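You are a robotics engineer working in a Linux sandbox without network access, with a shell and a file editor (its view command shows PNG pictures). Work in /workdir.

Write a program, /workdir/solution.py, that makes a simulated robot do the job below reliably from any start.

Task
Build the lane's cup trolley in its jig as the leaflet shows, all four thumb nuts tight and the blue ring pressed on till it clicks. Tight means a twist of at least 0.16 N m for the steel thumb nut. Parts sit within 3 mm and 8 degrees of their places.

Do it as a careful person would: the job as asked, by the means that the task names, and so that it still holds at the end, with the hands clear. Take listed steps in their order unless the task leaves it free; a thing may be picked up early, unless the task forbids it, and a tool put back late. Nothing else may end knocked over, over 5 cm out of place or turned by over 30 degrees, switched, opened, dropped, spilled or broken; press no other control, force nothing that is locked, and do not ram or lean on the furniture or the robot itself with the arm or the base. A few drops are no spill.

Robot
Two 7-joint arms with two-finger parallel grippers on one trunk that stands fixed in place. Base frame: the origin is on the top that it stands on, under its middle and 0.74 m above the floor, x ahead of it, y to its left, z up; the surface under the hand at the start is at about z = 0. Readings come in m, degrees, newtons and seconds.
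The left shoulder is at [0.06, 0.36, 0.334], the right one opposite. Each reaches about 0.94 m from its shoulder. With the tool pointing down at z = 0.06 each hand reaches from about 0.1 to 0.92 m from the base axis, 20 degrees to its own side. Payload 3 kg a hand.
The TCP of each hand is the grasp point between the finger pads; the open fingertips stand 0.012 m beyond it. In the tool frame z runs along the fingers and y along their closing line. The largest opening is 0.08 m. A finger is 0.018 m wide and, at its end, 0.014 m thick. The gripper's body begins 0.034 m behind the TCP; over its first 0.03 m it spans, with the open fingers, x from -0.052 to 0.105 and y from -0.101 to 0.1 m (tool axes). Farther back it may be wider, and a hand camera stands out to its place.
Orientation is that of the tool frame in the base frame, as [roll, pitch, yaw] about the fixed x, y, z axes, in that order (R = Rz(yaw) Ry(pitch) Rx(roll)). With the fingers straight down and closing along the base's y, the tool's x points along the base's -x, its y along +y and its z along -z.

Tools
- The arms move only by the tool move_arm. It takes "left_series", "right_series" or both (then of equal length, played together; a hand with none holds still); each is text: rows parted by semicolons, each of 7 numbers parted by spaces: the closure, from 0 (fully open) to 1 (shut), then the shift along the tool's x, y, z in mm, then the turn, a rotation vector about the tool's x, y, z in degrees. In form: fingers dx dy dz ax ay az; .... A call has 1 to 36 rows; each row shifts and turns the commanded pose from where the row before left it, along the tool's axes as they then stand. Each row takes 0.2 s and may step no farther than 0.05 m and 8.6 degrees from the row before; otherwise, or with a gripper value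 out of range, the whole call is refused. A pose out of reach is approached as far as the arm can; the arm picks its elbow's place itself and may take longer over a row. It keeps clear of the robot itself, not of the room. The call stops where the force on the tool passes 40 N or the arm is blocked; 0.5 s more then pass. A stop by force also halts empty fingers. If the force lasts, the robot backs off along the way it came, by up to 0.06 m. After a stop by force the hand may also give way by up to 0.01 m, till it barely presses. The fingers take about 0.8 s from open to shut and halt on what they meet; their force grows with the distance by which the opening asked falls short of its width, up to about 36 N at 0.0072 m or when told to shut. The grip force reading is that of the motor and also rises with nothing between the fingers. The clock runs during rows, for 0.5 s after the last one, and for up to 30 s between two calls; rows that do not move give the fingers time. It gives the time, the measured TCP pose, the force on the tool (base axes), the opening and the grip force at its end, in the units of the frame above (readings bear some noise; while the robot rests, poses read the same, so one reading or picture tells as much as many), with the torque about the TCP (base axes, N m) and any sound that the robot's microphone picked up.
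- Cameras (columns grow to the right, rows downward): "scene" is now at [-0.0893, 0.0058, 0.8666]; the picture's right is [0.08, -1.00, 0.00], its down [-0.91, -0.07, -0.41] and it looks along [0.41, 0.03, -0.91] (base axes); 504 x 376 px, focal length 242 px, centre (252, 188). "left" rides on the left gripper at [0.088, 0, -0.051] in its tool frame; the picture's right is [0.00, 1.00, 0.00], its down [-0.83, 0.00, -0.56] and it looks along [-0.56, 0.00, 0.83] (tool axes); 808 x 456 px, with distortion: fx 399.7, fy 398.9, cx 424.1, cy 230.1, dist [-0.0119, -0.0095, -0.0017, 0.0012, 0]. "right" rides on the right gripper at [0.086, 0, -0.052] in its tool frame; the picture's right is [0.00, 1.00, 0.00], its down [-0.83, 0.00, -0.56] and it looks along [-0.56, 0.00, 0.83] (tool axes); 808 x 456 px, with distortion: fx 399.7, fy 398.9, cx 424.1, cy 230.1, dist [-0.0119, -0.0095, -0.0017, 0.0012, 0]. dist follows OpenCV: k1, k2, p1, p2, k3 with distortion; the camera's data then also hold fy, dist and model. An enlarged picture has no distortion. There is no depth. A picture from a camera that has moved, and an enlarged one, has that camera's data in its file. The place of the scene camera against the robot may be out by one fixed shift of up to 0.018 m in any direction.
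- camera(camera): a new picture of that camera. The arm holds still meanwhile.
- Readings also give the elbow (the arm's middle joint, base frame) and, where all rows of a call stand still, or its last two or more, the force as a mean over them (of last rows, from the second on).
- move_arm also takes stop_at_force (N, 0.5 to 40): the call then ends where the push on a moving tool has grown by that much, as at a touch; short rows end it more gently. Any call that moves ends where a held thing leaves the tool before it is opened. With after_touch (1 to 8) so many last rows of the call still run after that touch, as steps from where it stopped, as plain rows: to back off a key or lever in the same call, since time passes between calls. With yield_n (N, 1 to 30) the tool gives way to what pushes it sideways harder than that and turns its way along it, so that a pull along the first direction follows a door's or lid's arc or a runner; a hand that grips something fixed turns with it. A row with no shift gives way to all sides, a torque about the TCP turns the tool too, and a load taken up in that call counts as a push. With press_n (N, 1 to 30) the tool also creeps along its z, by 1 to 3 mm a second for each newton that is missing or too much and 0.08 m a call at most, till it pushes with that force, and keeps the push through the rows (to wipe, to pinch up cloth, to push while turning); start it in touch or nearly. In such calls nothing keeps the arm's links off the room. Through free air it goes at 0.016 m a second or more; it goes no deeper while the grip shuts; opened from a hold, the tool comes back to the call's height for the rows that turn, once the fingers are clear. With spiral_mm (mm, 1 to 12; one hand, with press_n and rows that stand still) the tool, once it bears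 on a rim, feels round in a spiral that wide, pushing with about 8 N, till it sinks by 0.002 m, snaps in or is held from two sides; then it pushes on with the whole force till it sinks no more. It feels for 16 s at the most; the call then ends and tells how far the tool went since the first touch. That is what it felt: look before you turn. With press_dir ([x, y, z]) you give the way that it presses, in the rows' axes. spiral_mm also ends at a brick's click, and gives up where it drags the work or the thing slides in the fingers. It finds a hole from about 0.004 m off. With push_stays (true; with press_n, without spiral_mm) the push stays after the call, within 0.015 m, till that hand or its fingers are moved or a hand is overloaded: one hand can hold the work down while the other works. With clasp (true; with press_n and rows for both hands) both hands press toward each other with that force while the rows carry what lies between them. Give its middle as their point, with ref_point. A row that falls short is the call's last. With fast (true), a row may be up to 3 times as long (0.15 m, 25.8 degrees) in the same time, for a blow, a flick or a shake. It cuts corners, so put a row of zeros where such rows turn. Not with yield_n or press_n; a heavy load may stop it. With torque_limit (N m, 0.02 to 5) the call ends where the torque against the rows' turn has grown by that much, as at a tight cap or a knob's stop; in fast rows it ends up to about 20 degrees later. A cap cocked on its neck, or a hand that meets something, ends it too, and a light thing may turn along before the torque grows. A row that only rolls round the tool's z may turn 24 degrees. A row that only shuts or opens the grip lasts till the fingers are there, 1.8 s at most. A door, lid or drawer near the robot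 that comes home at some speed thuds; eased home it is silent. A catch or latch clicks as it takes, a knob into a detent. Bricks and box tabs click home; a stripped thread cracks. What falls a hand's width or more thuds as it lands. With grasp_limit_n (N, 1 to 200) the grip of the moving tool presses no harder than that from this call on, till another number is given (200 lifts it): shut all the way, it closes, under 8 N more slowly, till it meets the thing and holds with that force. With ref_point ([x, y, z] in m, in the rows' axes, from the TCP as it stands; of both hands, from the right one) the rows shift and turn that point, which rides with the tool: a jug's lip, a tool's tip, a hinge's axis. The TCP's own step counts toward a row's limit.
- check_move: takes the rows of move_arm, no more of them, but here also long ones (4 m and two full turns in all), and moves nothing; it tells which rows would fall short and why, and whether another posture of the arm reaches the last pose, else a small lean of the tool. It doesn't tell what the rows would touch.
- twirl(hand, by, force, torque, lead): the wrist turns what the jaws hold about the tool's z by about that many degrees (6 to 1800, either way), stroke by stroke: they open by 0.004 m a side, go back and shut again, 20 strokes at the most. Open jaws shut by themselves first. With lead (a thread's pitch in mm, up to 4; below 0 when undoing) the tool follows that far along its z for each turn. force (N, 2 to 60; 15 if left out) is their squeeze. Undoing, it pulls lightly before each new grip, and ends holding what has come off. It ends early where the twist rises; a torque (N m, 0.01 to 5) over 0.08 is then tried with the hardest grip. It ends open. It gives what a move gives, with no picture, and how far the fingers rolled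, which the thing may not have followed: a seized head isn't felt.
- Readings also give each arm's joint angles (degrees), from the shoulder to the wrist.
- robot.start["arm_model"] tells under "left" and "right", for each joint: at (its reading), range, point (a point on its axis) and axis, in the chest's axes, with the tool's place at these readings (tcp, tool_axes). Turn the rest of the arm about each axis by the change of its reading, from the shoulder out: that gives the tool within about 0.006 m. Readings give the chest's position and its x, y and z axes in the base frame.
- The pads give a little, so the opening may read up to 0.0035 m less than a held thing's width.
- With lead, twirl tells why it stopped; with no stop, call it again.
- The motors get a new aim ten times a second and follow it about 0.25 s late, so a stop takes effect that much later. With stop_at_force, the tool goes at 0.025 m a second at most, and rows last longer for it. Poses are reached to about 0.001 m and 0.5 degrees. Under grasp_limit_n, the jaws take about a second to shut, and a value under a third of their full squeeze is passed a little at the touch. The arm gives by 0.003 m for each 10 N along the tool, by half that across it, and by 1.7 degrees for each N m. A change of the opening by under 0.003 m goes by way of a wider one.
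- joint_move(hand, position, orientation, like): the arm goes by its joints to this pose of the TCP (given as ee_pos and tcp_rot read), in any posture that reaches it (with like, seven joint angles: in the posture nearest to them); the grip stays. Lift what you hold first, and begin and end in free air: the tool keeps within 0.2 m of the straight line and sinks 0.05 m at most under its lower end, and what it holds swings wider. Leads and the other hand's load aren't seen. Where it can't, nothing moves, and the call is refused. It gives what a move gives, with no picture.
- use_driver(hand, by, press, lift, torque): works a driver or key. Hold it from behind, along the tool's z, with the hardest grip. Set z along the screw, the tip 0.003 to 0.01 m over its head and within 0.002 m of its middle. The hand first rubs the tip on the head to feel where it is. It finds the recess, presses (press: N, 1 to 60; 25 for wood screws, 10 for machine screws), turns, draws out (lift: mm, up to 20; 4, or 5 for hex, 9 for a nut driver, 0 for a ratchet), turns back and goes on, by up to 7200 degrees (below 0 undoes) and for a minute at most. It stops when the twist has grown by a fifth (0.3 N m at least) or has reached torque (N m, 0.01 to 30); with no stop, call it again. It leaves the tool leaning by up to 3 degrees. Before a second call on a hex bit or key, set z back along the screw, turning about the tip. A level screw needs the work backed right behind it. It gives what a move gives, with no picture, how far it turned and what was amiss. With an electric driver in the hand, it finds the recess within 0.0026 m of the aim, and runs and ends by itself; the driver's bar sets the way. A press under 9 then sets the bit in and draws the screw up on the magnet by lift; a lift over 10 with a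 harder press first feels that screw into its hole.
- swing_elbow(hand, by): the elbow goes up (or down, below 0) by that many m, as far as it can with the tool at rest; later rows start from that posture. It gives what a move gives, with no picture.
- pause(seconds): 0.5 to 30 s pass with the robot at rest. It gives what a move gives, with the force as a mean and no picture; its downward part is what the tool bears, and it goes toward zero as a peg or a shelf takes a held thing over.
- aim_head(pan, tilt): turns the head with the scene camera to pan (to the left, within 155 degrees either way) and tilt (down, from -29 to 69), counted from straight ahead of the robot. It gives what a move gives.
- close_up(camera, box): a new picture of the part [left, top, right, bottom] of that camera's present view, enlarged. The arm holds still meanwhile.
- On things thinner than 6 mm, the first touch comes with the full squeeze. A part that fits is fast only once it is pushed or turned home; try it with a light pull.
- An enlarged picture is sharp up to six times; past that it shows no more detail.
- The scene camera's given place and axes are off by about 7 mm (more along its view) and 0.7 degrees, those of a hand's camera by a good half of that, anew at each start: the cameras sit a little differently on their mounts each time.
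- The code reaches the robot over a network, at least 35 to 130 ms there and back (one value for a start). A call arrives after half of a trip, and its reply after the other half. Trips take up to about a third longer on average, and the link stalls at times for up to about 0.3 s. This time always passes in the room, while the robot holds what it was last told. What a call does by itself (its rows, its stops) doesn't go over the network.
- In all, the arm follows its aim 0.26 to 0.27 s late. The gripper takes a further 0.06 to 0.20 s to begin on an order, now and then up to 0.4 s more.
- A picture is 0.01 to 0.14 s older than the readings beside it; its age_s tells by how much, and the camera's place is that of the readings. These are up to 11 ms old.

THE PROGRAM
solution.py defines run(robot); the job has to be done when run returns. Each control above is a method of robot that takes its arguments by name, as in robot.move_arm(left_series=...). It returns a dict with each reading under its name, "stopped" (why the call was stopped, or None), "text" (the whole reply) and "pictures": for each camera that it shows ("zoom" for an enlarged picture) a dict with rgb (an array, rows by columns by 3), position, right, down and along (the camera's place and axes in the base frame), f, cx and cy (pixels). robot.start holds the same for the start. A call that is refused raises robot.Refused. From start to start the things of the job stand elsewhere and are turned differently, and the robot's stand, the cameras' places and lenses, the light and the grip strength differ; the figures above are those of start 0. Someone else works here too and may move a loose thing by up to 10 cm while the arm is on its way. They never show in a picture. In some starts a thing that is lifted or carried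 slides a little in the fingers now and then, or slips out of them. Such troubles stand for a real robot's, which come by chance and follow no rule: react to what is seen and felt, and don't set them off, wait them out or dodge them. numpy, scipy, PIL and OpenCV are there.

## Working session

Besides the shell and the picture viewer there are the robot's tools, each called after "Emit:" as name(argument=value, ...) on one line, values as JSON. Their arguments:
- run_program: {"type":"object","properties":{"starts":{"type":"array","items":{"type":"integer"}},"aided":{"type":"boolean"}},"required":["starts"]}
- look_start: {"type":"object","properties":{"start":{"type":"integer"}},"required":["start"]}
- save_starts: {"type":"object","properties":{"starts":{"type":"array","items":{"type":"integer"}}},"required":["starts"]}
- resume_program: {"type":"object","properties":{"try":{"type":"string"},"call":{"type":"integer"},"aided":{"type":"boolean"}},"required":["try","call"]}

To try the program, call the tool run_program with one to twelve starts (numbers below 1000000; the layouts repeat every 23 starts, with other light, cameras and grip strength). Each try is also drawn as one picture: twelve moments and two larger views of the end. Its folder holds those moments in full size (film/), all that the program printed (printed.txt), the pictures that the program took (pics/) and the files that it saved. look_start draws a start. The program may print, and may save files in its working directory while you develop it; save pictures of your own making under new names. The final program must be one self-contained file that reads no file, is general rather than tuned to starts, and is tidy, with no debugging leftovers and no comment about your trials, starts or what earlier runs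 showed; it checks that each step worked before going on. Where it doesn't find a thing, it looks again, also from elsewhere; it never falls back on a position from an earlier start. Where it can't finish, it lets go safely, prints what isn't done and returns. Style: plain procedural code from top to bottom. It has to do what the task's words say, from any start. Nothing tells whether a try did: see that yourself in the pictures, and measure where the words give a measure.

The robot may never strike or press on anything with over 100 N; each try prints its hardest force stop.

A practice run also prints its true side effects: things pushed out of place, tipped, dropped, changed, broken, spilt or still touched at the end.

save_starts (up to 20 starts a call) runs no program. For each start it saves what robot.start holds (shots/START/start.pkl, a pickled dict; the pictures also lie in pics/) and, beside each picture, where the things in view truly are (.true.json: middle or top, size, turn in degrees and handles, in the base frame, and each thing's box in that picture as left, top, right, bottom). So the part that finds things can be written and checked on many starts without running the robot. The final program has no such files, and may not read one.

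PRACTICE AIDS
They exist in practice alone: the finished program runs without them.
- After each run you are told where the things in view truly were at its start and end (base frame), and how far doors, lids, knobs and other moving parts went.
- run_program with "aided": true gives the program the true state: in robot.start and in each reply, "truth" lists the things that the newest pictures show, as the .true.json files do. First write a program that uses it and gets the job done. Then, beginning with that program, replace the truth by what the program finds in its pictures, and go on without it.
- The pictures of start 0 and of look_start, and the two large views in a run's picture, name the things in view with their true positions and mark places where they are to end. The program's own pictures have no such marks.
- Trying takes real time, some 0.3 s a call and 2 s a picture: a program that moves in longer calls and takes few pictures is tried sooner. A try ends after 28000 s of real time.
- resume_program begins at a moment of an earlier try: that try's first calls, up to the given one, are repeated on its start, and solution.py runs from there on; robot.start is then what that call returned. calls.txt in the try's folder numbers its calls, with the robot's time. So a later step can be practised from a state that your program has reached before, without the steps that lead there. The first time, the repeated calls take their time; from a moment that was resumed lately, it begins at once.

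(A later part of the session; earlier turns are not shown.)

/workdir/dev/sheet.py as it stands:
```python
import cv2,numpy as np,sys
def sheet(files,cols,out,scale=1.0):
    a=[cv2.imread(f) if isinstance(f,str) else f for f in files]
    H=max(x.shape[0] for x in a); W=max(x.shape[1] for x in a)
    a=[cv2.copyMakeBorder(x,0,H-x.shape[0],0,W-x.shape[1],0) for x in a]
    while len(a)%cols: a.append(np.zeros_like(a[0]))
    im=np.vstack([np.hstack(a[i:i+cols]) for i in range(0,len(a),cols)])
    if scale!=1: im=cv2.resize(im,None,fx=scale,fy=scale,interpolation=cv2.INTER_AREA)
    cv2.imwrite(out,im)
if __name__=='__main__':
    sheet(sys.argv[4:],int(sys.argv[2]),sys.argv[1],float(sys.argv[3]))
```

```bash
cd /workdir; cat src/20_kin.py; cat src/30_move.py
```

```text
# ---------------------------------------------------------------- geometry

def turn(axis, angle):
    """Rotation matrices about the x (0), y (1) or z (2) axis."""
    angle = np.radians(angle)
    i, j = (axis + 1) % 3, (axis + 2) % 3
    matrix = np.zeros(np.shape(angle) + (3, 3))
    matrix[..., axis, axis] = 1
    matrix[..., i, i] = matrix[..., j, j] = np.cos(angle)
    matrix[..., j, i] = np.sin(angle)
    matrix[..., i, j] = -np.sin(angle)
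    return matrix


def pointing_down(yaw):
    return turn(2, yaw) @ np.diag([-1.0, 1.0, -1.0])


def yaw_of(axes):
    return np.degrees(np.arctan2(-axes[1, 0], -axes[0, 0]))


def wrap(angle, period=360.0):
    return (angle + period / 2) % period - period / 2


def norm(vectors):
    return np.linalg.norm(vectors, axis=-1)


def unit(vectors):
    return vectors / np.maximum(norm(vectors), 1e-12)[..., None]


def at_height(point, z):
    return np.array([point[0], point[1], z])


def from_frame(frame, points):
    """Points given in a frame (x, y, yaw) on the bench, in base axes."""
    return np.asarray(points, float) @ turn(2, frame[2]).T + [frame[0], frame[1], 0]


def to_frame(frame, points):
    return (np.asarray(points, float) - [frame[0], frame[1], 0]) @ turn(2, frame[2])


# ---------------------------------------------------------------- postures

def links(job, hand, joints):
    """Origins and axes of the shoulder, upper arm, wrist, flange and tool."""
    side = SIDE[hand]
    column = turn(2, side * joints[..., 0])
    upper = column @ turn(1, joints[..., 1]) @ turn(2, side * joints[..., 2])
    fore = upper @ turn(1, joints[..., 3])
    rolled = fore @ turn(2, side * joints[..., 4])
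    bent = rolled @ turn(1, joints[..., 5])
    tool = bent @ turn(2, side * joints[..., 6])
    shoulder = job["shoulder"][hand] + 0 * upper[..., 0]
    wrist = shoulder + upper @ [KNEE, 0, UPPER_ARM] + fore @ [-KNEE, 0, FOREARM]
    flange = wrist - WRIST * bent[..., 0]
    tcp = flange + FLANGE * tool[..., 2]
    return np.stack([shoulder, shoulder, wrist, flange, tcp], -2), np.stack([column, upper, rolled, bent, tool], -3)


def ball_centres(job, hand, joints):
    origins, axes = links(job, hand, joints)
    link = BALLS[:, 0].astype(int)
    offsets = BALLS[:, 1:4] * [1, SIDE[hand], 1]
    return origins[..., link, :] + np.einsum("...kij,kj->...ki", axes[..., link, :, :], offsets)


def postures(job, hand, position, axes):
    """Joint angles for tool poses, by wrist branch, shoulder lean and last joint; nan where there are none."""
    side = SIDE[hand]
    last = np.arange(job["limits"][6, 0] + 8, job["limits"][6, 1] - 6, 6.0)
    bent = axes[..., None, :, :] @ turn(2, -side * last)
    reach = np.asarray(position)[..., None, :] - FLANGE * bent[..., 2] + WRIST * bent[..., 0] - job["shoulder"][hand]
    a, b = np.hypot(UPPER_ARM, KNEE), np.hypot(FOREARM, KNEE)
    found = []
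    with np.errstate(invalid="ignore"):
        elbow = np.degrees(np.arccos((norm(reach) ** 2 - a * a - b * b) / (2 * a * b))
                           + np.arctan2(KNEE, UPPER_ARM) + np.arctan2(KNEE, FOREARM))
        in_fore = np.array([KNEE, 0, UPPER_ARM]) @ turn(1, elbow) + [-KNEE, 0, FOREARM]
        in_bent = np.einsum("...i,...ij->...j", reach, bent)
        for branch in (1, -1):
            bend = np.degrees(branch * np.arccos(in_fore[..., 2] / np.hypot(in_bent[..., 0], in_bent[..., 2]))
                              - np.arctan2(in_bent[..., 0], in_bent[..., 2]))
            rolled = bent @ turn(1, -bend)
            in_rolled = np.einsum("...i,...ij->...j", reach, rolled) * np.sign(in_fore[..., :1])
            roll = -np.degrees(np.arctan2(in_rolled[..., 1], in_rolled[..., 0]))
            upper = rolled @ turn(2, -roll) @ turn(1, -elbow)
            for lean in (1, -1):
                found.append(np.stack([
                    side * np.degrees(np.arctan2(lean * upper[..., 1, 2], lean * upper[..., 0, 2])),
                    lean * np.degrees(np.arccos(np.clip(upper[..., 2, 2], -1, 1))),
                    side * np.degrees(np.arctan2(lean * upper[..., 2, 1], -lean * upper[..., 2, 0])),
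                    elbow, side * roll, wrap(bend - 80) + 80, last + 0 * elbow], -1))
    return np.stack(found, 1).reshape(len(axes), 2, 2, len(last), 7)


def slack(job, joints):
    """How far each joint is from the end of its range."""
    return np.nan_to_num(np.minimum(joints - job["limits"][:, 0], job["limits"][:, 1] - joints), nan=-1)


def swivel(job, hand, joints):
    """How far the elbow leans out of the upright plane through shoulder and wrist."""
    origins, axes = links(job, hand, joints)
    line = unit(origins[..., 2, :] - origins[..., 0, :])
    across = unit(np.cross(line, [0, 0, 1]))
    elbow = axes[..., 1, :, :] @ [KNEE, 0, UPPER_ARM]
    return np.abs(np.degrees(np.arctan2((elbow * across).sum(-1), (elbow * np.cross(across, line)).sum(-1))))


def room_gap(job, hand, joints):
    """Least distance of the arm from the leaflet, the wall and the bench."""
    centres = ball_centres(job, hand, joints)[..., 6:, :]
    along, back, up = np.moveaxis(to_frame(job["leaflet"], centres), -1, 0)
    lean = np.radians(LEAFLET_LEAN)
    outside = np.stack([up * np.sin(lean) - back * np.cos(lean), up - LEAFLET_HEIGHT, np.abs(along) - LEAFLET_LENGTH / 2])
    leaflet = np.maximum(outside.max(0), 0.8 * np.sqrt((np.maximum(outside, 0) ** 2).sum(0)))
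    bench = np.where(BALLS[6:, 0] < 3, up - 0.08, 1)
    return (np.minimum(np.minimum(leaflet, WALL_BEHIND - back), bench) - BALLS[6:, 4]).min(-1)


def robot_gap(job, hand, joints):
    """Least distance of the arm from its own shoulder, the mast and the parked other arm."""
    centres = ball_centres(job, hand, joints)
    other = ball_centres(job, OTHER[hand], PARK)
    fixed = np.vstack([MAST, np.c_[other, BALLS[:, 4]]])
    moving = centres[..., 6:, :]
    squared = (moving ** 2).sum(-1)[..., None] - 2 * moving @ fixed[:, :3].T + (fixed[:, :3] ** 2).sum(-1)
    outer = np.sqrt(np.maximum(squared, 0)) - BALLS[6:, 4, None] - fixed[:, 3]
    own = norm(centres[..., 15:, None, :] - centres[..., None, :8, :]) - BALLS[15:, 4, None] - BALLS[:8, 4]
    folded = norm(centres[..., 20:, None, :] - centres[..., None, 11:15, :]) - BALLS[20:, 4, None] - BALLS[11:15, 4]
    return np.minimum(np.minimum(outer.min((-1, -2)), own.min((-1, -2))), folded.min((-1, -2)) + 0.02)


def posture_cost(job, hand, joints):
    """Low for an upright elbow with room to spare; infinite for a posture that can't be had."""
    cost = np.full(joints.shape[:-1], np.inf)
    spare = slack(job, joints)
    valid = spare.min(-1) > 2.5
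    valid[valid] = swivel(job, hand, joints[valid]) < 70
    joints, spare = joints[valid], spare[valid]
    room, robot = room_gap(job, hand, joints), robot_gap(job, hand, joints)
    cost[valid] = np.where(
        (room > 0.004) & (robot > 0.002),
        swivel(job, hand, joints) * 0.6 + (np.maximum(0, 14 - spare) ** 2).sum(-1) * 0.15
        + np.maximum(0, 0.04 - room) * 1500 + np.maximum(0, 0.04 - robot) * 1500
        + np.maximum(0, 40 - joints[:, 3]) + np.maximum(0, np.abs(joints[:, 4]) - 45) * 0.2
        + np.maximum(0, np.abs(joints[:, 2]) - 90) * 0.2,
        np.inf)
    return cost


def ranked_postures(job, hand, targets, axes, rise, penalty):
    """The best posture for each tool pose from which the tool can go straight in by `rise`.

    Gives (cost, hand, index of the pose, joint angles before going in), best first.
    """
    allowed = np.flatnonzero(np.isfinite(penalty))
    targets, axes = np.broadcast_to(targets, (len(axes), 3))[allowed], axes[allowed]
    if not len(allowed):
        return []
    high = postures(job, hand, targets - rise * axes[..., 2], axes)
    cost = posture_cost(job, hand, high)
    for share in (0.5, 0) if rise else ():
        low = postures(job, hand, targets - share * rise * axes[..., 2], axes)
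        crossed = np.abs(low[:, :, ::-1] - high).sum(-1) < np.abs(low - high).sum(-1)
        low = np.where(crossed[..., None], low[:, :, ::-1], low)
        low[~np.isfinite(cost)] = np.nan
        cost = np.maximum(cost, posture_cost(job, hand, low))
    cost = cost + 0.04 * np.nan_to_num(np.abs(high - joint_angles(job, hand)).sum(-1))
    cost, high = cost.reshape(len(allowed), -1), high.reshape(len(allowed), -1, 7)
    options = [(cost[i, k] + penalty[allowed[i]], hand, allowed[i], high[i, k]) for i, k in enumerate(cost.argmin(1))]
    return sorted((option for option in options if np.isfinite(option[0])), key=lambda option: option[0])


def way_is_clear(job, hand, start, end):
    """Whether the straight way in joint space keeps off the room, the robot and the work."""
    way = np.linspace(start, end, 30)
    tcp = links(job, hand, way)[0][:, 4]
    lowest = (ball_centres(job, hand, way)[:, 17:, 2] - BALLS[17:, 4]).min(1)
    room, robot = room_gap(job, hand, way), robot_gap(job, hand, way)
    line = unit(tcp[-1] - tcp[0])
    stray = norm(np.cross(tcp - tcp[0], line)) if line.any() else norm(tcp - tcp[0])
    return (room.min() > min(0.025, room[0] - 0.003, room[-1] - 0.003)
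            and robot.min() > min(0.012, robot[0] - 0.003, robot[-1] - 0.003)
            and lowest.min() > min(0.1, lowest[0] - 0.004, lowest[-1] - 0.004)
            and tcp[:, 2].min() > min(tcp[0, 2], tcp[-1, 2]) - 0.035 and stray.max() < 0.17)


def route(job, hand, start, end):
    """Postures to pass through on the way to `end`, or None."""
    if way_is_clear(job, hand, start, end):
        return [end]
    rng = np.random.default_rng(0)
    for attempt in range(600):
        spread = 8 + attempt / 12
        shares = np.sort(rng.uniform(0.1, 0.9, 1 + attempt // 200))
        stops = [start + share * (end - start) + rng.normal(0, spread, 7) for share in shares]
        legs = [start] + stops + [end]
        if all(slack(job, stop).min() > 8 for stop in stops) and all(
                way_is_clear(job, hand, a, b) for a, b in zip(legs, legs[1:])):
            return legs[1:]
    return None


def joint_angles(job, hand):
    return np.array(job["now"][hand + "_joint angles"], float)


# ---------------------------------------------------------------- moving

def tool_pose(job, hand):
    now = job["now"]
    return np.array(now[hand + "_ee_pos"]), Rotation.from_euler("xyz", now[hand + "_tcp_rot"], degrees=True).as_matrix()


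def note(job, hand, reply):
    """Keeps the readings, and the pose from which the hand's next rows will count."""
    job["now"] = reply
    if reply["stopped"] or "commanded pose is now the measured one" in reply["text"]:
        job["aim"][hand] = tool_pose(job, hand)
    return reply


def series(job, hand, position, axes, step):
    """Rows that take the commanded pose straight to another."""
    start, present = job["aim"][hand]
    rotation = Rotation.from_matrix(present.T @ axes).as_rotvec(degrees=True)
    count = int(max(1, np.ceil(norm(position - start) / step), np.ceil(norm(rotation) / 7)))
    rows = []
    for _ in range(count):
        shift = present.T @ (position - start) / count * 1000
        rows.append(" ".join(f"{value:.3f}" for value in (job["closure"][hand], *shift, *rotation / count)))
        present = present @ Rotation.from_rotvec(rotation / count, degrees=True).as_matrix()
    return ";".join(rows)


def slide(robot, job, hand, position, axes=None, step=0.02, **options):
    """A short straight move of the tool."""
    axes = job["aim"][hand][1] if axes is None else axes
    rows = series(job, hand, position, axes, step)
    job["aim"][hand] = position, axes
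    return note(job, hand, robot.move_arm(**{hand + "_series": rows}, **options))


def stay(robot, job, hand, count=1, **options):
    rows = ";".join([f"{job['closure'][hand]:.3f} 0 0 0 0 0 0"] * count)
    return note(job, hand, robot.move_arm(**{hand + "_series": rows}, **options))


def set_fingers(robot, job, hand, width, **options):
    job["closure"][hand] = float(np.clip(1 - width / OPENING, 0, 1))
    return stay(robot, job, hand, **options)[hand + "_grip_width"]


def back_out(robot, job, hand, height=HOVER):
    """Draws the tool back along its own axis up to a height."""
    position, axes = job["aim"][hand]
    if position[2] < height - 0.002:
        slide(robot, job, hand, position + axes[:, 2] * (height - position[2]) / axes[2, 2])


def swing(robot, job, hand, joints, splits=2):
    """One leg by the joints, taken in halves if the robot won't take it whole; tells whether it got there."""
    origins, axes = links(job, hand, joints)
    orientation = Rotation.from_matrix(axes[4]).as_euler("xyz", degrees=True)
    try:
        reply = robot.joint_move(hand=hand, position=origins[4].tolist(), orientation=orientation.tolist(),
                                 like=joints.tolist())
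    except robot.Refused:
        return (splits > 0 and swing(robot, job, hand, (joint_angles(job, hand) + joints) / 2, splits - 1)
                and swing(robot, job, hand, joints, splits - 1))
    job["aim"][hand] = origins[4], axes[4]
    return not note(job, hand, reply)["stopped"]


def travel(robot, job, hand, joints):
    """Takes the arm through free air to a posture; tells whether it got there."""
    stops = route(job, hand, joint_angles(job, hand), joints)
    return stops is not None and all(swing(robot, job, hand, stop) for stop in stops)


def park(robot, job, hand):
    """Folds the arm up out of the other's way and out of the scene camera's view."""
    if norm(tool_pose(job, hand)[0] - links(job, hand, PARK)[0][4]) < 0.03:
        return
    back_out(robot, job, hand)
    for _ in range(3):
        if travel(robot, job, hand, PARK):
            return
        slide(robot, job, hand, job["aim"][hand][0] + [0, 0, 0.05])
    raise RuntimeError(f"the {hand} arm can't be folded away")


def reach(robot, job, hands, targets, axes, rise, penalty, limit=np.inf):
    """Brings a hand to `rise` before the handiest of the tool poses; gives the hand and the pose's index."""
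    options = [(cost + 25 * (hand != job["free hand"]) * (len(hands) > 1), hand, index, joints)
               for hand in hands for cost, _, index, joints in ranked_postures(job, hand, targets, axes, rise, penalty)]
    targets = np.broadcast_to(targets, (len(axes), 3))
    for cost, hand, index, joints in sorted(options, key=lambda option: option[0])[:12]:
        if cost > limit:
            break
        park(robot, job, OTHER[hand])
        if travel(robot, job, hand, joints):
            rows = series(job, hand, targets[index], axes[index], 0.02)
            if not rise or "every row is in reach" in robot.check_move(**{hand + "_series": rows})["text"]:
                return hand, index
    return None, None


# ---------------------------------------------------------------- room for the fingers

def grid(xs, ys):
    return np.stack(np.meshgrid(xs, ys, [0.0], indexing="ij"), -1).reshape(-1, 3)


def posts_of(kind, foot, axes):
    """A part as upright posts: x, y, top, radius."""
    part = PARTS[kind]
    tops = grid([-0.018, -0.006, 0.006, 0.018] if kind == "clamp" else [0], [0]) + [0, 0, part["height"]]
    radii = [part["radius"]] * len(tops)
    if kind == "deck":
        sheet = grid(np.linspace(-0.067, 0.067, 12), np.linspace(-0.032, 0.032, 6)) + [0, 0, DECK_THICKNESS]
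        tops, radii = np.vstack([tops, sheet]), radii + [0.009] * len(sheet)
    return np.c_[foot + tops @ axes.T, radii]


def obstacles(job, hand, without=None):
    """Posts for the jig, what is built in it and the loose things."""
    jig = job["jig"].get(hand, job["jig"]["scene"])
    plate = grid(np.linspace(-0.093, 0.093, 16), np.linspace(-0.0525, 0.0525, 9)) + [0, 0, 0.014]
    studs = [(*stud, STUD_TOP) for stud in STUDS]
    posts = [np.c_[from_frame(jig, plate), [0.009] * len(plate)], np.c_[from_frame(jig, studs), [0.004] * 4]]
    posts += [posts_of(kind, from_frame(jig, (*place, seat)), turn(2, jig[2])) for kind, place, _, seat in job["built"]]
    posts += [posts_of(thing["kind"], thing["foot"], thing["axes"]) for thing in job["things"] if thing is not without]
    return np.vstack(posts)


def hand_gap(posts, targets, axes, width):
    """Least distance of the gripper from the posts on its way in to each tool pose."""
    x, y, z = np.einsum("npi,nij->jnp", posts[:, :3] - np.broadcast_to(targets, (len(axes), 3))[:, None], axes)
    half, gaps = width / 2, []
    for x_from, x_to, y_from, y_to, front in [(-0.0095, 0.0095, half, half + 0.015, FINGERTIP),
                                              (-0.011, 0.011, half, half + 0.027, -0.01),
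                                              (-0.034, 0.034, 0, 0.102, -0.034),
                                              (-0.053, 0, 0, 0.06, -0.052),
                                              (0, 0.106, 0, 0.05, -0.034)]:
        beside = np.hypot(np.maximum(0, np.maximum(x_from - x, x - x_to)),
                          np.maximum(0, np.maximum(y_from - np.abs(y), np.abs(y) - y_to))) - posts[:, 3]
        gaps.append(np.maximum(beside, 2 * (z - front)).min(1))
    return np.min(gaps, 0)


def crowding(posts, targets, axes, width):
    """A cost for each tool pose that grows as the gripper comes near other things."""
    gap = hand_gap(posts, targets, axes, width)
    return np.where(gap > -0.004, 1e5 * np.maximum(0, 0.012 - gap) ** 2 + 3e4 * np.maximum(0, 0.002 - gap), np.inf)
```

```bash
cd /workdir; cat src/40_see.py
```

```text
# ---------------------------------------------------------------- pictures

def balanced(rgb):
    """A picture with its colours scaled so that the bench has a set colour."""
    rgb = rgb.astype(np.float32) / 255
    coarse = cv2.blur(rgb, (5, 5))[::4, ::4].copy()
    hue, saturation, value = np.moveaxis(cv2.cvtColor(coarse, cv2.COLOR_RGB2HSV), -1, 0)
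    bench = coarse[(np.abs(hue - 170) < 35) & (saturation > 0.15) & (value > 0.15)]
    if len(bench) < 200:
        return rgb
    tint = np.median(bench / bench.sum(1, keepdims=True), 0)
    return (rgb * BENCH / tint / np.percentile(bench.sum(1), 70)).astype(np.float32)


def view_of(picture, rgb):
    """A balanced picture with its camera, and its pixels sorted by colour."""
    u, _, v = np.linalg.svd(np.array([picture["right"], picture["down"], picture["along"]]).T)
    smooth = cv2.GaussianBlur(rgb, (0, 0), 0.9)
    hue, saturation, value = np.moveaxis(cv2.cvtColor(smooth, cv2.COLOR_RGB2HSV), -1, 0)
    hue = wrap(hue - 150) + 150
    colours = {kind: (hue > low) & (hue < high) & (saturation > 0.33) & (value > 0.06)
               for kind, (low, high) in HUES.items()}
    coloured = np.any(list(colours.values()), 0)
    teal = (np.minimum(smooth[..., 1], smooth[..., 2]) - smooth[..., 0]) / np.maximum(value, 0.05)
    bench = (np.clip((teal - 0.09) / 0.1, 0, 1) * ~coloured).astype(np.float32)
    return dict(rgb=smooth, value=value.copy(), colours=colours, bench=bench, grey=(1 - bench) * ~coloured,
                place=np.array(picture["position"], float), axes=u @ v, f=picture["f"],
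                centre=np.array([picture["cx"], picture["cy"]]))


def remounted(view, fix):
    """The view with its camera shifted and turned in its own axes."""
    return dict(view, place=view["place"] + view["axes"] @ fix[:3],
                axes=view["axes"] @ Rotation.from_rotvec(fix[3:]).as_matrix())


def stitched(tiles):
    """One view from enlarged pictures that a camera took without moving."""
    f = tiles[0]["f"]
    corners = np.array([[-tile["cx"] * f / tile["f"], -tile["cy"] * f / tile["f"]] for tile in tiles])
    size = (corners.max(0) - corners.min(0)).astype(int) + tiles[0]["rgb"].shape[1::-1]
    canvas = np.zeros((size[1], size[0], 3), np.float32)
    for tile, corner in zip(tiles, corners - corners.min(0)):
        shift = np.c_[np.eye(2) * f / tile["f"], corner]
        cv2.warpAffine(balanced(tile["rgb"]), shift, tuple(size.tolist()), canvas, borderMode=cv2.BORDER_TRANSPARENT)
    return view_of(dict(tiles[0], cx=-corners[:, 0].min(), cy=-corners[:, 1].min()), canvas)


def project(view, points):
    seen = (points - view["place"]) @ view["axes"]
    return view["centre"] + view["f"] * seen[..., :2] / np.maximum(seen[..., 2:], 1e-3)


def on_level(view, pixels, z):
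    """Where the rays through pixels meet a level plane."""
    slopes = (np.asarray(pixels, float) - view["centre"]) / view["f"]
    rays = slopes @ view["axes"][:, :2].T + view["axes"][:, 2]
    return view["place"] + rays * (z - view["place"][2]) / np.minimum(rays[..., 2:], -1e-6)


def in_picture(view, pixels, margin=1):
    return ((pixels >= margin) & (pixels <= np.array(view["value"].shape[::-1]) - 1 - margin)).all(-1)


def sample(image, pixels):
    """The image's values at an array of pixels, two levels deep; 0 outside."""
    return cv2.remap(image, pixels.astype(np.float32), None, cv2.INTER_LINEAR)


def from_above(view, middle, half, cell, z):
    """A level grid about a point, and the view's bench, grey and value layers over it."""
    steps = np.arange(-round(half / cell), round(half / cell) + 1) * cell
    points = grid(steps, steps).reshape(len(steps), len(steps), 3) + at_height(middle, z)
    pixels = project(view, points)
    return (points, *(sample(view[layer], pixels) for layer in ("bench", "grey", "value")))


def mean_over(layer, cell, radius, inside):
    """The layer's mean over a shape, given as a test on x and y, centred on each cell."""
    steps = np.arange(-round(radius / cell), round(radius / cell) + 1) * cell
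    kernel = inside(*np.meshgrid(steps, steps, indexing="ij")).astype(np.float32)
    return cv2.filter2D(layer.astype(np.float32), -1, kernel / kernel.sum(), borderType=cv2.BORDER_CONSTANT)


def ring_mean(layer, cell, inner, outer, heading=0, spread=181):
    return mean_over(layer, cell, outer, lambda x, y: (np.hypot(x, y) >= inner) & (np.hypot(x, y) <= outer)
                     & (np.abs(wrap(np.degrees(np.arctan2(y, x)) - heading)) < spread))


def beyond_box(x, y, yaw, half):
    """How far points lie outside a turned rectangle."""
    cos, sin = np.cos(np.radians(yaw)), np.sin(np.radians(yaw))
    return np.maximum(np.abs(x * cos + y * sin) - half[0], np.abs(y * cos - x * sin) - half[1])


def peaks(score, least, size):
    found = np.argwhere((score > least) & (score == ndimage.maximum_filter(score, size)))
    return sorted(map(tuple, found), key=lambda cell: -score[cell])


def circle(radius, z, count=24):
    angles = np.linspace(0, 2 * np.pi, count, endpoint=False)
    return np.c_[radius * np.cos(angles), radius * np.sin(angles), np.full(count, z)]


# ---------------------------------------------------------------- the jig and the leaflet

def find_jig(view, middle, half, cell, yaws):
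    """The best match for a dark frame with bench around it and the chassis in it: score and frame."""
    points, bench, grey, value = from_above(view, middle, half, cell, PLATE_TOP)
    dark = grey * np.clip((0.55 - value) / 0.15, 0, 1)
    best = (-np.inf, None)
    for yaw in yaws:
        score = (mean_over(dark, cell, 0.14, lambda x, y: np.abs(beyond_box(x, y, yaw, PLATE) + 0.007) < 0.006)
                 + mean_over(bench, cell, 0.14, lambda x, y: np.abs(beyond_box(x, y, yaw, PLATE) - 0.007) < 0.006)
                 - mean_over(bench, cell, 0.14, lambda x, y: beyond_box(x, y, yaw, CHASSIS) < 0))
        at = np.unravel_index(score.argmax(), score.shape)
        best = max(best, (score[at], (*points[at][:2], yaw)), key=lambda match: match[0])
    return best


def find_leaflet(view, jig):
    """The frame at the middle of the leaflet's foot, which runs along one side of the jig; or None."""
    along, out = np.arange(-0.4, 0.4, 0.002), np.arange(0.07, 0.4, 0.002)
    best = (0.5, None)
    for yaw in jig[2] + np.arange(-8, 9, 2.0)[:, None] + [0, 180]:
        for frame in ((jig[0], jig[1], heading) for heading in yaw):
            pixels = project(view, from_frame(frame, grid(along, out)).reshape(len(along), len(out), 3))
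            bench, paper = sample(view["bench"], pixels), sample(view["grey"] * (view["value"] > 0.4), pixels)
            step = np.minimum(np.roll(bench, 3, 1), np.roll(paper, -2, 1))[:, 3:-3]
            step = ndimage.uniform_filter(step, (round(LEAFLET_LENGTH / 0.002), 3), mode="constant")
            i, j = np.unravel_index(step.argmax(), step.shape)
            if step[i, j] > best[0]:
                best = step[i, j], (*from_frame(frame, [along[i], out[j + 3], 0])[:2], wrap(frame[2]))
    return best[1]


def on_leaflet(job, view, point):
    """Whether the camera sees the leaflet where it would see this point."""
    camera, point = to_frame(job["leaflet"], [view["place"], point])
    normal = turn(0, -LEAFLET_LEAN) @ [0, 1, 0]
    share = -(camera @ normal) / ((point - camera) @ normal)
    hit = camera + share * (point - camera)
    return 0 < share < 1.05 and abs(hit[0]) < LEAFLET_LENGTH / 2 + 0.005 and hit[2] < LEAFLET_HEIGHT + 0.01


def box_edges(half, z, count=30):
    """Points on a level rectangle, with their outward normals."""
    shares = np.linspace(-0.92, 0.92, count)
    points = np.vstack([grid(shares, [1]), grid(shares, [-1]), grid([1], shares), grid([-1], shares)])
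    return points * [*half, 0] + [0, 0, z], np.repeat([[0, 1, 0], [0, -1, 0], [1, 0, 0], [-1, 0, 0]], count, 0)


def find_edges(view, points, normals, signs, reach):
    """The sharpest edge across each point: its pixel, the direction across it, and whether it is plain to see.

    A sign says that the outside is the brighter (1), the darker (-1) or either (0).
    """
    pixels = project(view, points)
    across = unit(project(view, points + 1e-4 * np.cross(normals, [0, 0, 1])) - pixels)[:, ::-1] * [-1, 1]
    across *= np.sign(((project(view, points + 1e-4 * normals) - pixels) * across).sum(1))[:, None]
    steps = np.arange(-reach - 0.5, reach + 0.6, 0.5)
    strips = pixels[:, None] + steps[:, None] * across[:, None]
    slope = np.gradient(sample(view["rgb"], strips), axis=1)
    slope = np.where(signs[:, None] == 0, norm(slope) / np.sqrt(3), slope[..., 1] * signs[:, None])
    rows, top = np.arange(len(points)), slope[:, 1:-1].argmax(1) + 1
    before, peak, after = (slope[rows, top + k] for k in (-1, 0, 1))
    offsets = steps[top] + 0.5 * np.clip(0.5 * (before - after) / np.minimum(before - 2 * peak + after, -1e-9), -1, 1)
    return pixels + offsets[:, None] * across, across, (peak > 0.006) & in_picture(view, strips, 3).all(1)


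def fit_edges(views, guess, place, prior, reaches):
    """Fits a model's numbers to the edges in some views; gives them and the share of the edges that agree.

    place(numbers, view) gives the view as it is to be read, and the model's points, normals, signs and visibility.
    """
    def misses(numbers):
        placed = (place(numbers, view) for view in views)
        return np.concatenate([((project(view, points) - pixels) * across).sum(1)[plain]
                               for (view, points, *_), (pixels, across, plain) in zip(placed, edges)])

    numbers = np.array(guess, float)
    for reach in reaches:
        edges, expected = [], 0
        for view in views:
            view, points, normals, signs, visible = place(numbers, view)
            pixels, across, plain = find_edges(view, points, normals, signs, reach)
            edges.append((pixels, across, plain & visible))
            expected += (visible & in_picture(view, project(view, points), 6)).sum()
        numbers = least_squares(lambda x: np.r_[misses(x), (x - guess) * prior], numbers, x_scale=1e-3,
                                loss="cauchy", f_scale=max(0.4, reach / 6), max_nfev=20).x
    return numbers, (np.abs(misses(numbers)) < 0.8).sum() / max(expected, 40)


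def place_jig(numbers, view):
    """The plate's and the chassis's edges for a camera fix, the plate's frame and the chassis's."""
    view = remounted(view, numbers[:6])
    plate, chassis = ((x, y, np.degrees(yaw)) for x, y, yaw in (numbers[6:9], numbers[6:9] + numbers[9:12]))
    (rim, normals), top = box_edges(PLATE, PLATE_TOP), box_edges(CHASSIS, CHASSIS_TOP)[0]
    points = np.vstack([from_frame(plate, rim), from_frame(chassis, top)])
    normals, signs = np.tile(normals @ turn(2, plate[2]).T, (2, 1)), np.repeat([1, -1], len(rim))
    return view, points, normals, signs, (signs < 0) | (((view["place"] - points) * normals).sum(1) < 0)


def fit_jig(views, jig):
    """A hand camera's fix and the chassis's frame from views of the jig, or None."""
    matches = [find_jig(view, jig, 0.18, 0.002, jig[2] + np.arange(-4, 5, 2.0)) for view in views]
    views = [(view, frame) for view, (score, frame) in zip(views, matches) if score > 1.1]
    if len(views) < 3:
        return None
    shifts = np.vstack([np.c_[-view["axes"][:2], np.eye(2)] for view, _ in views] + [0.05 * np.eye(3, 5)])
    start = np.linalg.lstsq(shifts, np.r_[np.ravel([frame[:2] for _, frame in views]), 0, 0, 0], rcond=None)[0]
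    guess = np.r_[start[:3], 0, 0, 0, start[3:], np.radians(np.mean([frame[2] for _, frame in views])), 0, 0, 0]
    prior = np.r_[[30] * 3, [60] * 3, [1] * 3, [300, 300, 30]]
    numbers, share = fit_edges([view for view, _ in views], guess, place_jig, prior, (9, 6, 4, 2, 2))
    x, y, yaw = numbers[6:9] + numbers[9:12]
    return (numbers[:6], (x, y, np.degrees(yaw)), share) if share > 0.35 else None
```

```bash
cd /workdir; cat src/45_parts.py; cat dev/data.py; cat dev/show.py; cat /tmp/p.py; cat /tmp/j.py
```

```text
# ---------------------------------------------------------------- the loose parts

def outline_of(kind):
    """Points whose hull is the part, in its own axes."""
    part = PARTS[kind]
    if kind == "clamp":
        return np.vstack([grid([-0.026, 0.026], [-0.008, 0.008]) + [0, 0, z] for z in (0, part["height"])])
    if kind == "bush":
        return np.vstack([circle(part["radius"], 0), circle(part["radius"], 0.005), circle(0.006, part["height"])])
    return np.vstack([circle(part["width"] / 2, 0), circle(part["width"] / 2, part["height"])])


def fit_outline(view, contour, points, guess, pose):
    """Fits the numbers of pose(numbers) = (foot, axes) so that the points' hull matches a contour.

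    Gives the numbers and the mismatch in metres.
    """
    directions = circle(1, 0)[:, :2].T
    seen = (contour @ directions).max(0)
    pixel = norm(pose(guess)[0] - view["place"]) / view["f"]

    def misses(numbers):
        foot, axes = pose(numbers)
        miss = (project(view, foot + points @ axes.T) @ directions).max(0) - seen
        return miss - np.clip(miss.mean(), -1, 1.5)

    numbers = least_squares(misses, guess, x_scale=1e-3, loss="soft_l1", max_nfev=25).x
    return numbers, np.sqrt(np.mean(misses(numbers) ** 2)) * pixel


def standing(numbers):
    return at_height(numbers, 0), turn(2, np.degrees(numbers[2]) if len(numbers) > 2 else 0)


def blobs(view, kind):
    """Contours of the patches that have this part's colour and about its size."""
    mask = cv2.morphologyEx(view["colours"][kind].astype(np.uint8), cv2.MORPH_OPEN, np.ones((3, 3)))
    mask = cv2.morphologyEx(mask, cv2.MORPH_CLOSE, np.ones((5, 5)))
    least = 0.3 * np.prod(np.sort(np.ptp(outline_of(kind), axis=0))[:2])
    for contour in cv2.findContours(mask, cv2.RETR_EXTERNAL, cv2.CHAIN_APPROX_NONE)[0]:
        contour = contour[:, 0].astype(np.float32)
        depth = (on_level(view, contour.mean(0), 0.01) - view["place"]) @ view["axes"][:, 2]
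        if depth < 1.5 and least < cv2.contourArea(cv2.convexHull(contour)) * (depth / view["f"]) ** 2 < 0.006:
            yield contour


def find_coloured(view, kind):
    for contour in blobs(view, kind):
        flat = on_level(view, contour, PARTS[kind]["height"] / 2)[:, :2]
        guess = flat.mean(0)
        if kind == "clamp":
            long_way = np.linalg.svd(flat - guess, full_matrices=False)[2][0]
            guess = np.r_[guess, np.arctan2(long_way[1], long_way[0])]
        numbers, miss = fit_outline(view, contour, outline_of(kind), guess, standing)
        foot, axes = standing(numbers)
        yield dict(kind=kind, foot=foot, axes=axes, miss=miss)


def find_nuts(view, middle, half, cell):
    """Grey discs with a dark hole in the middle and bench around them."""
    points, bench, grey, value = from_above(view, middle, half, cell, PARTS["nut"]["height"])
    headings = range(0, 360, 60)
    face = np.min([ring_mean(grey, cell, 0.0045, 0.009, heading, 31) for heading in headings], 0)
    rim = np.mean([ring_mean(value, cell, 0.0035, 0.0055, heading, 31) for heading in headings], 0)
    hole = 1 - ring_mean(value, cell, 0, 0.0026) / np.maximum(rim, 0.02)
    around = ring_mean(bench, cell, 0.0135, 0.018)
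    score = np.where((face > 0.5) & (around > 0.4) & (hole > 0.08), hole + face + around, 0)
    for i, j in peaks(score, 0.1, round(0.02 / cell)):
        near = slice(max(i - 3, 0), i + 4), slice(max(j - 3, 0), j + 4)
        weights = np.maximum(hole[near] - 0.7 * hole[near].max(), 0)[..., None]
        foot = at_height((points[near] * weights).sum((0, 1)) / weights.sum(), 0)
        yield dict(kind="nut", foot=foot, axes=np.eye(3), miss=0.0, score=(hole[i, j], face[i, j], around[i, j]))


def find_decks(view, middle, half):
    """Black discs in the middle of a light oblong."""
    cell = 0.002
    points, _, grey, value = from_above(view, middle, half, cell, 0.018)
    sheet = np.min([ring_mean(value * grey, cell, 0.028, 0.036, heading, 31) for heading in range(0, 360, 60)], 0)
    score = (1 - ring_mean(value, cell, 0, 0.019) / np.maximum(sheet, 0.02)) * (ring_mean(grey, cell, 0, 0.036) > 0.8)
    for at in peaks(score, 0.25, 25):
        points_near, _, grey, value = from_above(view, points[at], 0.09, cell, 0.01)
        light = grey * (value > 0.6 * sheet[at])
        x, y = np.moveaxis(points_near[..., :2] - points[at][:2], -1, 0)
        beyond = [beyond_box(x, y, yaw, CHASSIS) for yaw in range(180)]
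        match = [light[np.abs(far + 0.006) < 0.006].mean() - light[np.abs(far - 0.006) < 0.006].mean() for far in beyond]
        if max(match) > 0.3:
            yield dict(kind="deck", foot=at_height(points[at], 0.004), axes=turn(2, np.argmax(match)), miss=0.0)


def fit_deck(views, foot, axes, prior):
    """The deck's foot and axes from its edges, its holes and its black disc, with the share of them that agree."""
    rim, outward = box_edges(CHASSIS, DECK_THICKNESS)
    rounds = [circle(DECK_DISC, PARTS["deck"]["height"], 48)]
    rounds += [circle(DECK_HOLE, DECK_THICKNESS, 12) + [*stud, 0] for stud in STUDS]
    points = np.vstack([rim] + rounds)
    normals = np.vstack([outward] + [unit(round_ - round_.mean(0)) for round_ in rounds])
    signs = np.repeat([0, 1, 0], [len(rim), 48, 48])

    def pose(numbers):
        return foot + numbers[:3], Rotation.from_rotvec(numbers[3:]).as_matrix() @ axes

    def place(numbers, view):
        origin, turned = pose(numbers)
        near = (((view["place"] - origin) @ turned - points) * normals).sum(1) > 0
        lowered = points - np.outer(near & (np.arange(len(points)) < len(rim)), [0, 0, DECK_THICKNESS])
        placed = origin + lowered @ turned.T
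        return view, placed, normals @ turned.T, signs, project(view, placed)[:, 1] < view["clear rows"]

    numbers, share = fit_edges(views, np.zeros(6), place, prior, (16, 12, 8, 5, 3, 2, 2))
    return *pose(numbers), share


def hidden_by_work(job, view, thing):
    """Whether what looks like a loose part is a part of the work, the robot or a drawing in the leaflet."""
    top = thing["foot"] + [0, 0, 0.012]
    level = 0.03 if thing["kind"] in ("clamp", "tag", "bush", "wheel") else 0.056
    x, y, _ = to_frame(job["jig"]["scene"], on_level(view, project(view, top), level))
    on_plate = (np.abs(to_frame(job["jig"]["scene"], top)[:2]) < PLATE).all()
    by_arm = min(norm((top - shoulder)[:2]) for shoulder in job["shoulder"].values()) < 0.11
    return (on_plate or beyond_box(x, y, 0, CHASSIS) < 0.003 or by_arm or on_leaflet(job, view, top)
            or to_frame(job["leaflet"], top)[1] > WALL_BEHIND)


def find_things(job, view, middle, half, cell):
    """The loose parts that a view shows about a point."""
    decks = [deck for deck in find_decks(view, middle, half) if not hidden_by_work(job, view, deck)][:1]
    nuts = [nut for nut in find_nuts(view, middle, half, cell) if all(
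        beyond_box(*(nut["foot"] - deck["foot"])[:2], yaw_of(-deck["axes"]), CHASSIS) > 0.004 for deck in decks)]
    others = nuts + [thing for kind in HUES for thing in find_coloured(view, kind)]
    return decks + [thing for thing in others
                    if np.abs(thing["foot"] - middle)[:2].max() < half and not hidden_by_work(job, view, thing)]


import sys,pickle,glob,cv2,numpy as np
sys.path.insert(0,'/workdir/dev')
from sheet import sheet
exec(''.join(open(f).read() for f in sorted(glob.glob('/workdir/src/[1-4]*.py'))))
np.set_printoptions(suppress=True,precision=4,linewidth=200)
NAMES={'belt clamp':'clamp','sensor tag':'tag','brass bush':'bush','guide wheel':'wheel','trolley deck':'deck','steel thumb nut':'nut','cup ring':'ring','leaflet':'leaflet','trolley chassis':'chassis'}
def load(run):
    S=pickle.load(open(run+'/saved.pkl','rb'))
    for s in S:
        s['pic']['rgb']=cv2.imdecode(s['pic']['rgb'],1)
        T=s.get('truth') or []; T=T['things'] if isinstance(T,dict) else T
        s['T']=[dict(t,kind=NAMES.get(t['name'],t['name'])) for t in T]
    return S
import sys,pickle,cv2,numpy as np
sys.path.insert(0,'dev')
from sheet import sheet
S=pickle.load(open(sys.argv[1]+'/saved.pkl','rb'))
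if len(sys.argv)==2:
    print([(i,s['tag']) for i,s in enumerate(S)])
else:
    ims=[]
    for i in map(int,sys.argv[4:]):
        im=cv2.imdecode(S[i]['pic']['rgb'],1)[...,::-1].copy(); cv2.putText(im,f"{i} {S[i]['tag']}",(5,22),0,0.8,(0,255,255),2); ims.append(im)
    sheet(ims,int(sys.argv[2]),'/tmp/v.png',float(sys.argv[3]))
exec(open('/workdir/dev/data.py').read())
import time,collections
CAL=pickle.load(open('/tmp/cal.pkl','rb'))
for run in sorted(glob.glob('runs/020_*')):
    S=load(run); fix,J,jig,L=CAL[run]
    job=dict(jig=dict(scene=jig),leaflet=L,shoulder={'right':np.array([.06,-.36,.334]),'left':np.array([.06,.36,.334])})
    v=stitched([s['pic'] for s in S if s['tag']=='tile']); t=time.time()
    th=find_things(job,v,np.array([0.4,0,0]),0.56,0.001)
    TT={tuple(t['centre']):t for s in S for t in s['T']}.values()
    def err(x,sh=0):
        c=[t for t in TT if t['kind']==x['kind']]; t=min(c,key=lambda t:norm((t['centre']-x['foot'])[:2]))
        return (x['foot']+sh-t['centre'])[:2]*1000,t
    sh=np.array([J[0]-jig[0],J[1]-jig[1],0])
    print(run,round(time.time()-t,1),dict(collections.Counter(x['kind'] for x in th)),'max err',max(norm(err(x,sh)[0]) for x in th).round(1),'miss',round(max(x['miss'] for x in th)*1000,1),[np.round(x['score'],2).tolist() for x in th if 'score' in x])
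    job['jig']['scene']=J; job['leaflet']=(L[0]+sh[0],L[1]+sh[1],L[2])
    for s in S:
        if not s['tag'].startswith('hover'): continue
        v=remounted(view_of(s['pic'],balanced(s['pic']['rgb'])),fix); v['clear rows']=320
        p=np.array(s['now'][s['cam']+'_ee_pos']); t=time.time()
        th=find_things(job,v,p,0.15,0.0005); k=s['tag'][6:]
        c=[x for x in th if x['kind']==k]
        if not c: print('   MISSED',k); continue
        x=min(c,key=lambda x:norm(x['foot']-p)); e,T=err(x); o=''
        if k=='deck':
            f,a,share=fit_deck([v],x['foot'],x['axes'],np.array([10,10,30,3,3,1]))
            o=f"fit {(f+a[:,2]*.0075-T['centre'])*1000} yaw {wrap(yaw_of(-a)-T['yaw'],180):.2f} tilt {np.degrees(np.arccos(a[2,2])):.1f}/{T['tilt']} share {share:.2f}"
        if k=='clamp': o='yaw %.1f'%wrap(yaw_of(-x['axes'])-T['yaw'],180)
        print('  ',k,e.round(1),round(x['miss']*1000,2),np.round(x.get('score',[]),2),o,'| bad',[(y['kind'],round(norm(err(y)[0])),round(y['miss']*1000,1)) for y in th if norm(err(y)[0])>3],round(time.time()-t,1))
exec(open('/workdir/dev/data.py').read())
import time
CAL={}
for run in sorted(glob.glob('runs/020_*')):
    S=load(run); t=time.time()
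    v=stitched([s['pic'] for s in S if s['tag']=='tile'])
    sc,jig=find_jig(v,(0.4,0),0.5,0.004,np.arange(0,180,3.)); t1=time.time()
    L=find_leaflet(v,jig); t2=time.time()
    jig=(jig[0],jig[1],L[2]+wrap(jig[2]-L[2],180))
    views=[view_of(s['pic'],balanced(s['pic']['rgb'])) for s in S if s['tag']=='jig']
    fix,J,share=fit_jig(views,jig)
    TL=[t for s in S for t in s['T'] if t['kind']=='leaflet'][0]
    print(run,round(sc,2),np.array(jig),'leaf',to_frame(jig,[*L[:2],0]),L[2],'true',to_frame(J,TL['centre'])-[0,.0965,0],'\n  ',fix*1000,np.array(J),round(share,2),[round(x,1) for x in (t1-t,t2-t1,time.time()-t2)])
    CAL[run]=fix,J,jig,L
pickle.dump(CAL,open('/tmp/cal.pkl','wb'))
import json,collections
C=collections.Counter()
for f in glob.glob('shots/*/pics/000_*.true.json'):
    for t in json.load(open(f))['things']:
        if (t['tilt'] or t['foot_top_z'][0]) and NAMES[t['name']] not in('chassis','leaflet'): C[(NAMES[t['name']],t['tilt'],t['foot_top_z'][0],f.split('/')[1])]+=1
print(sorted(C))
```

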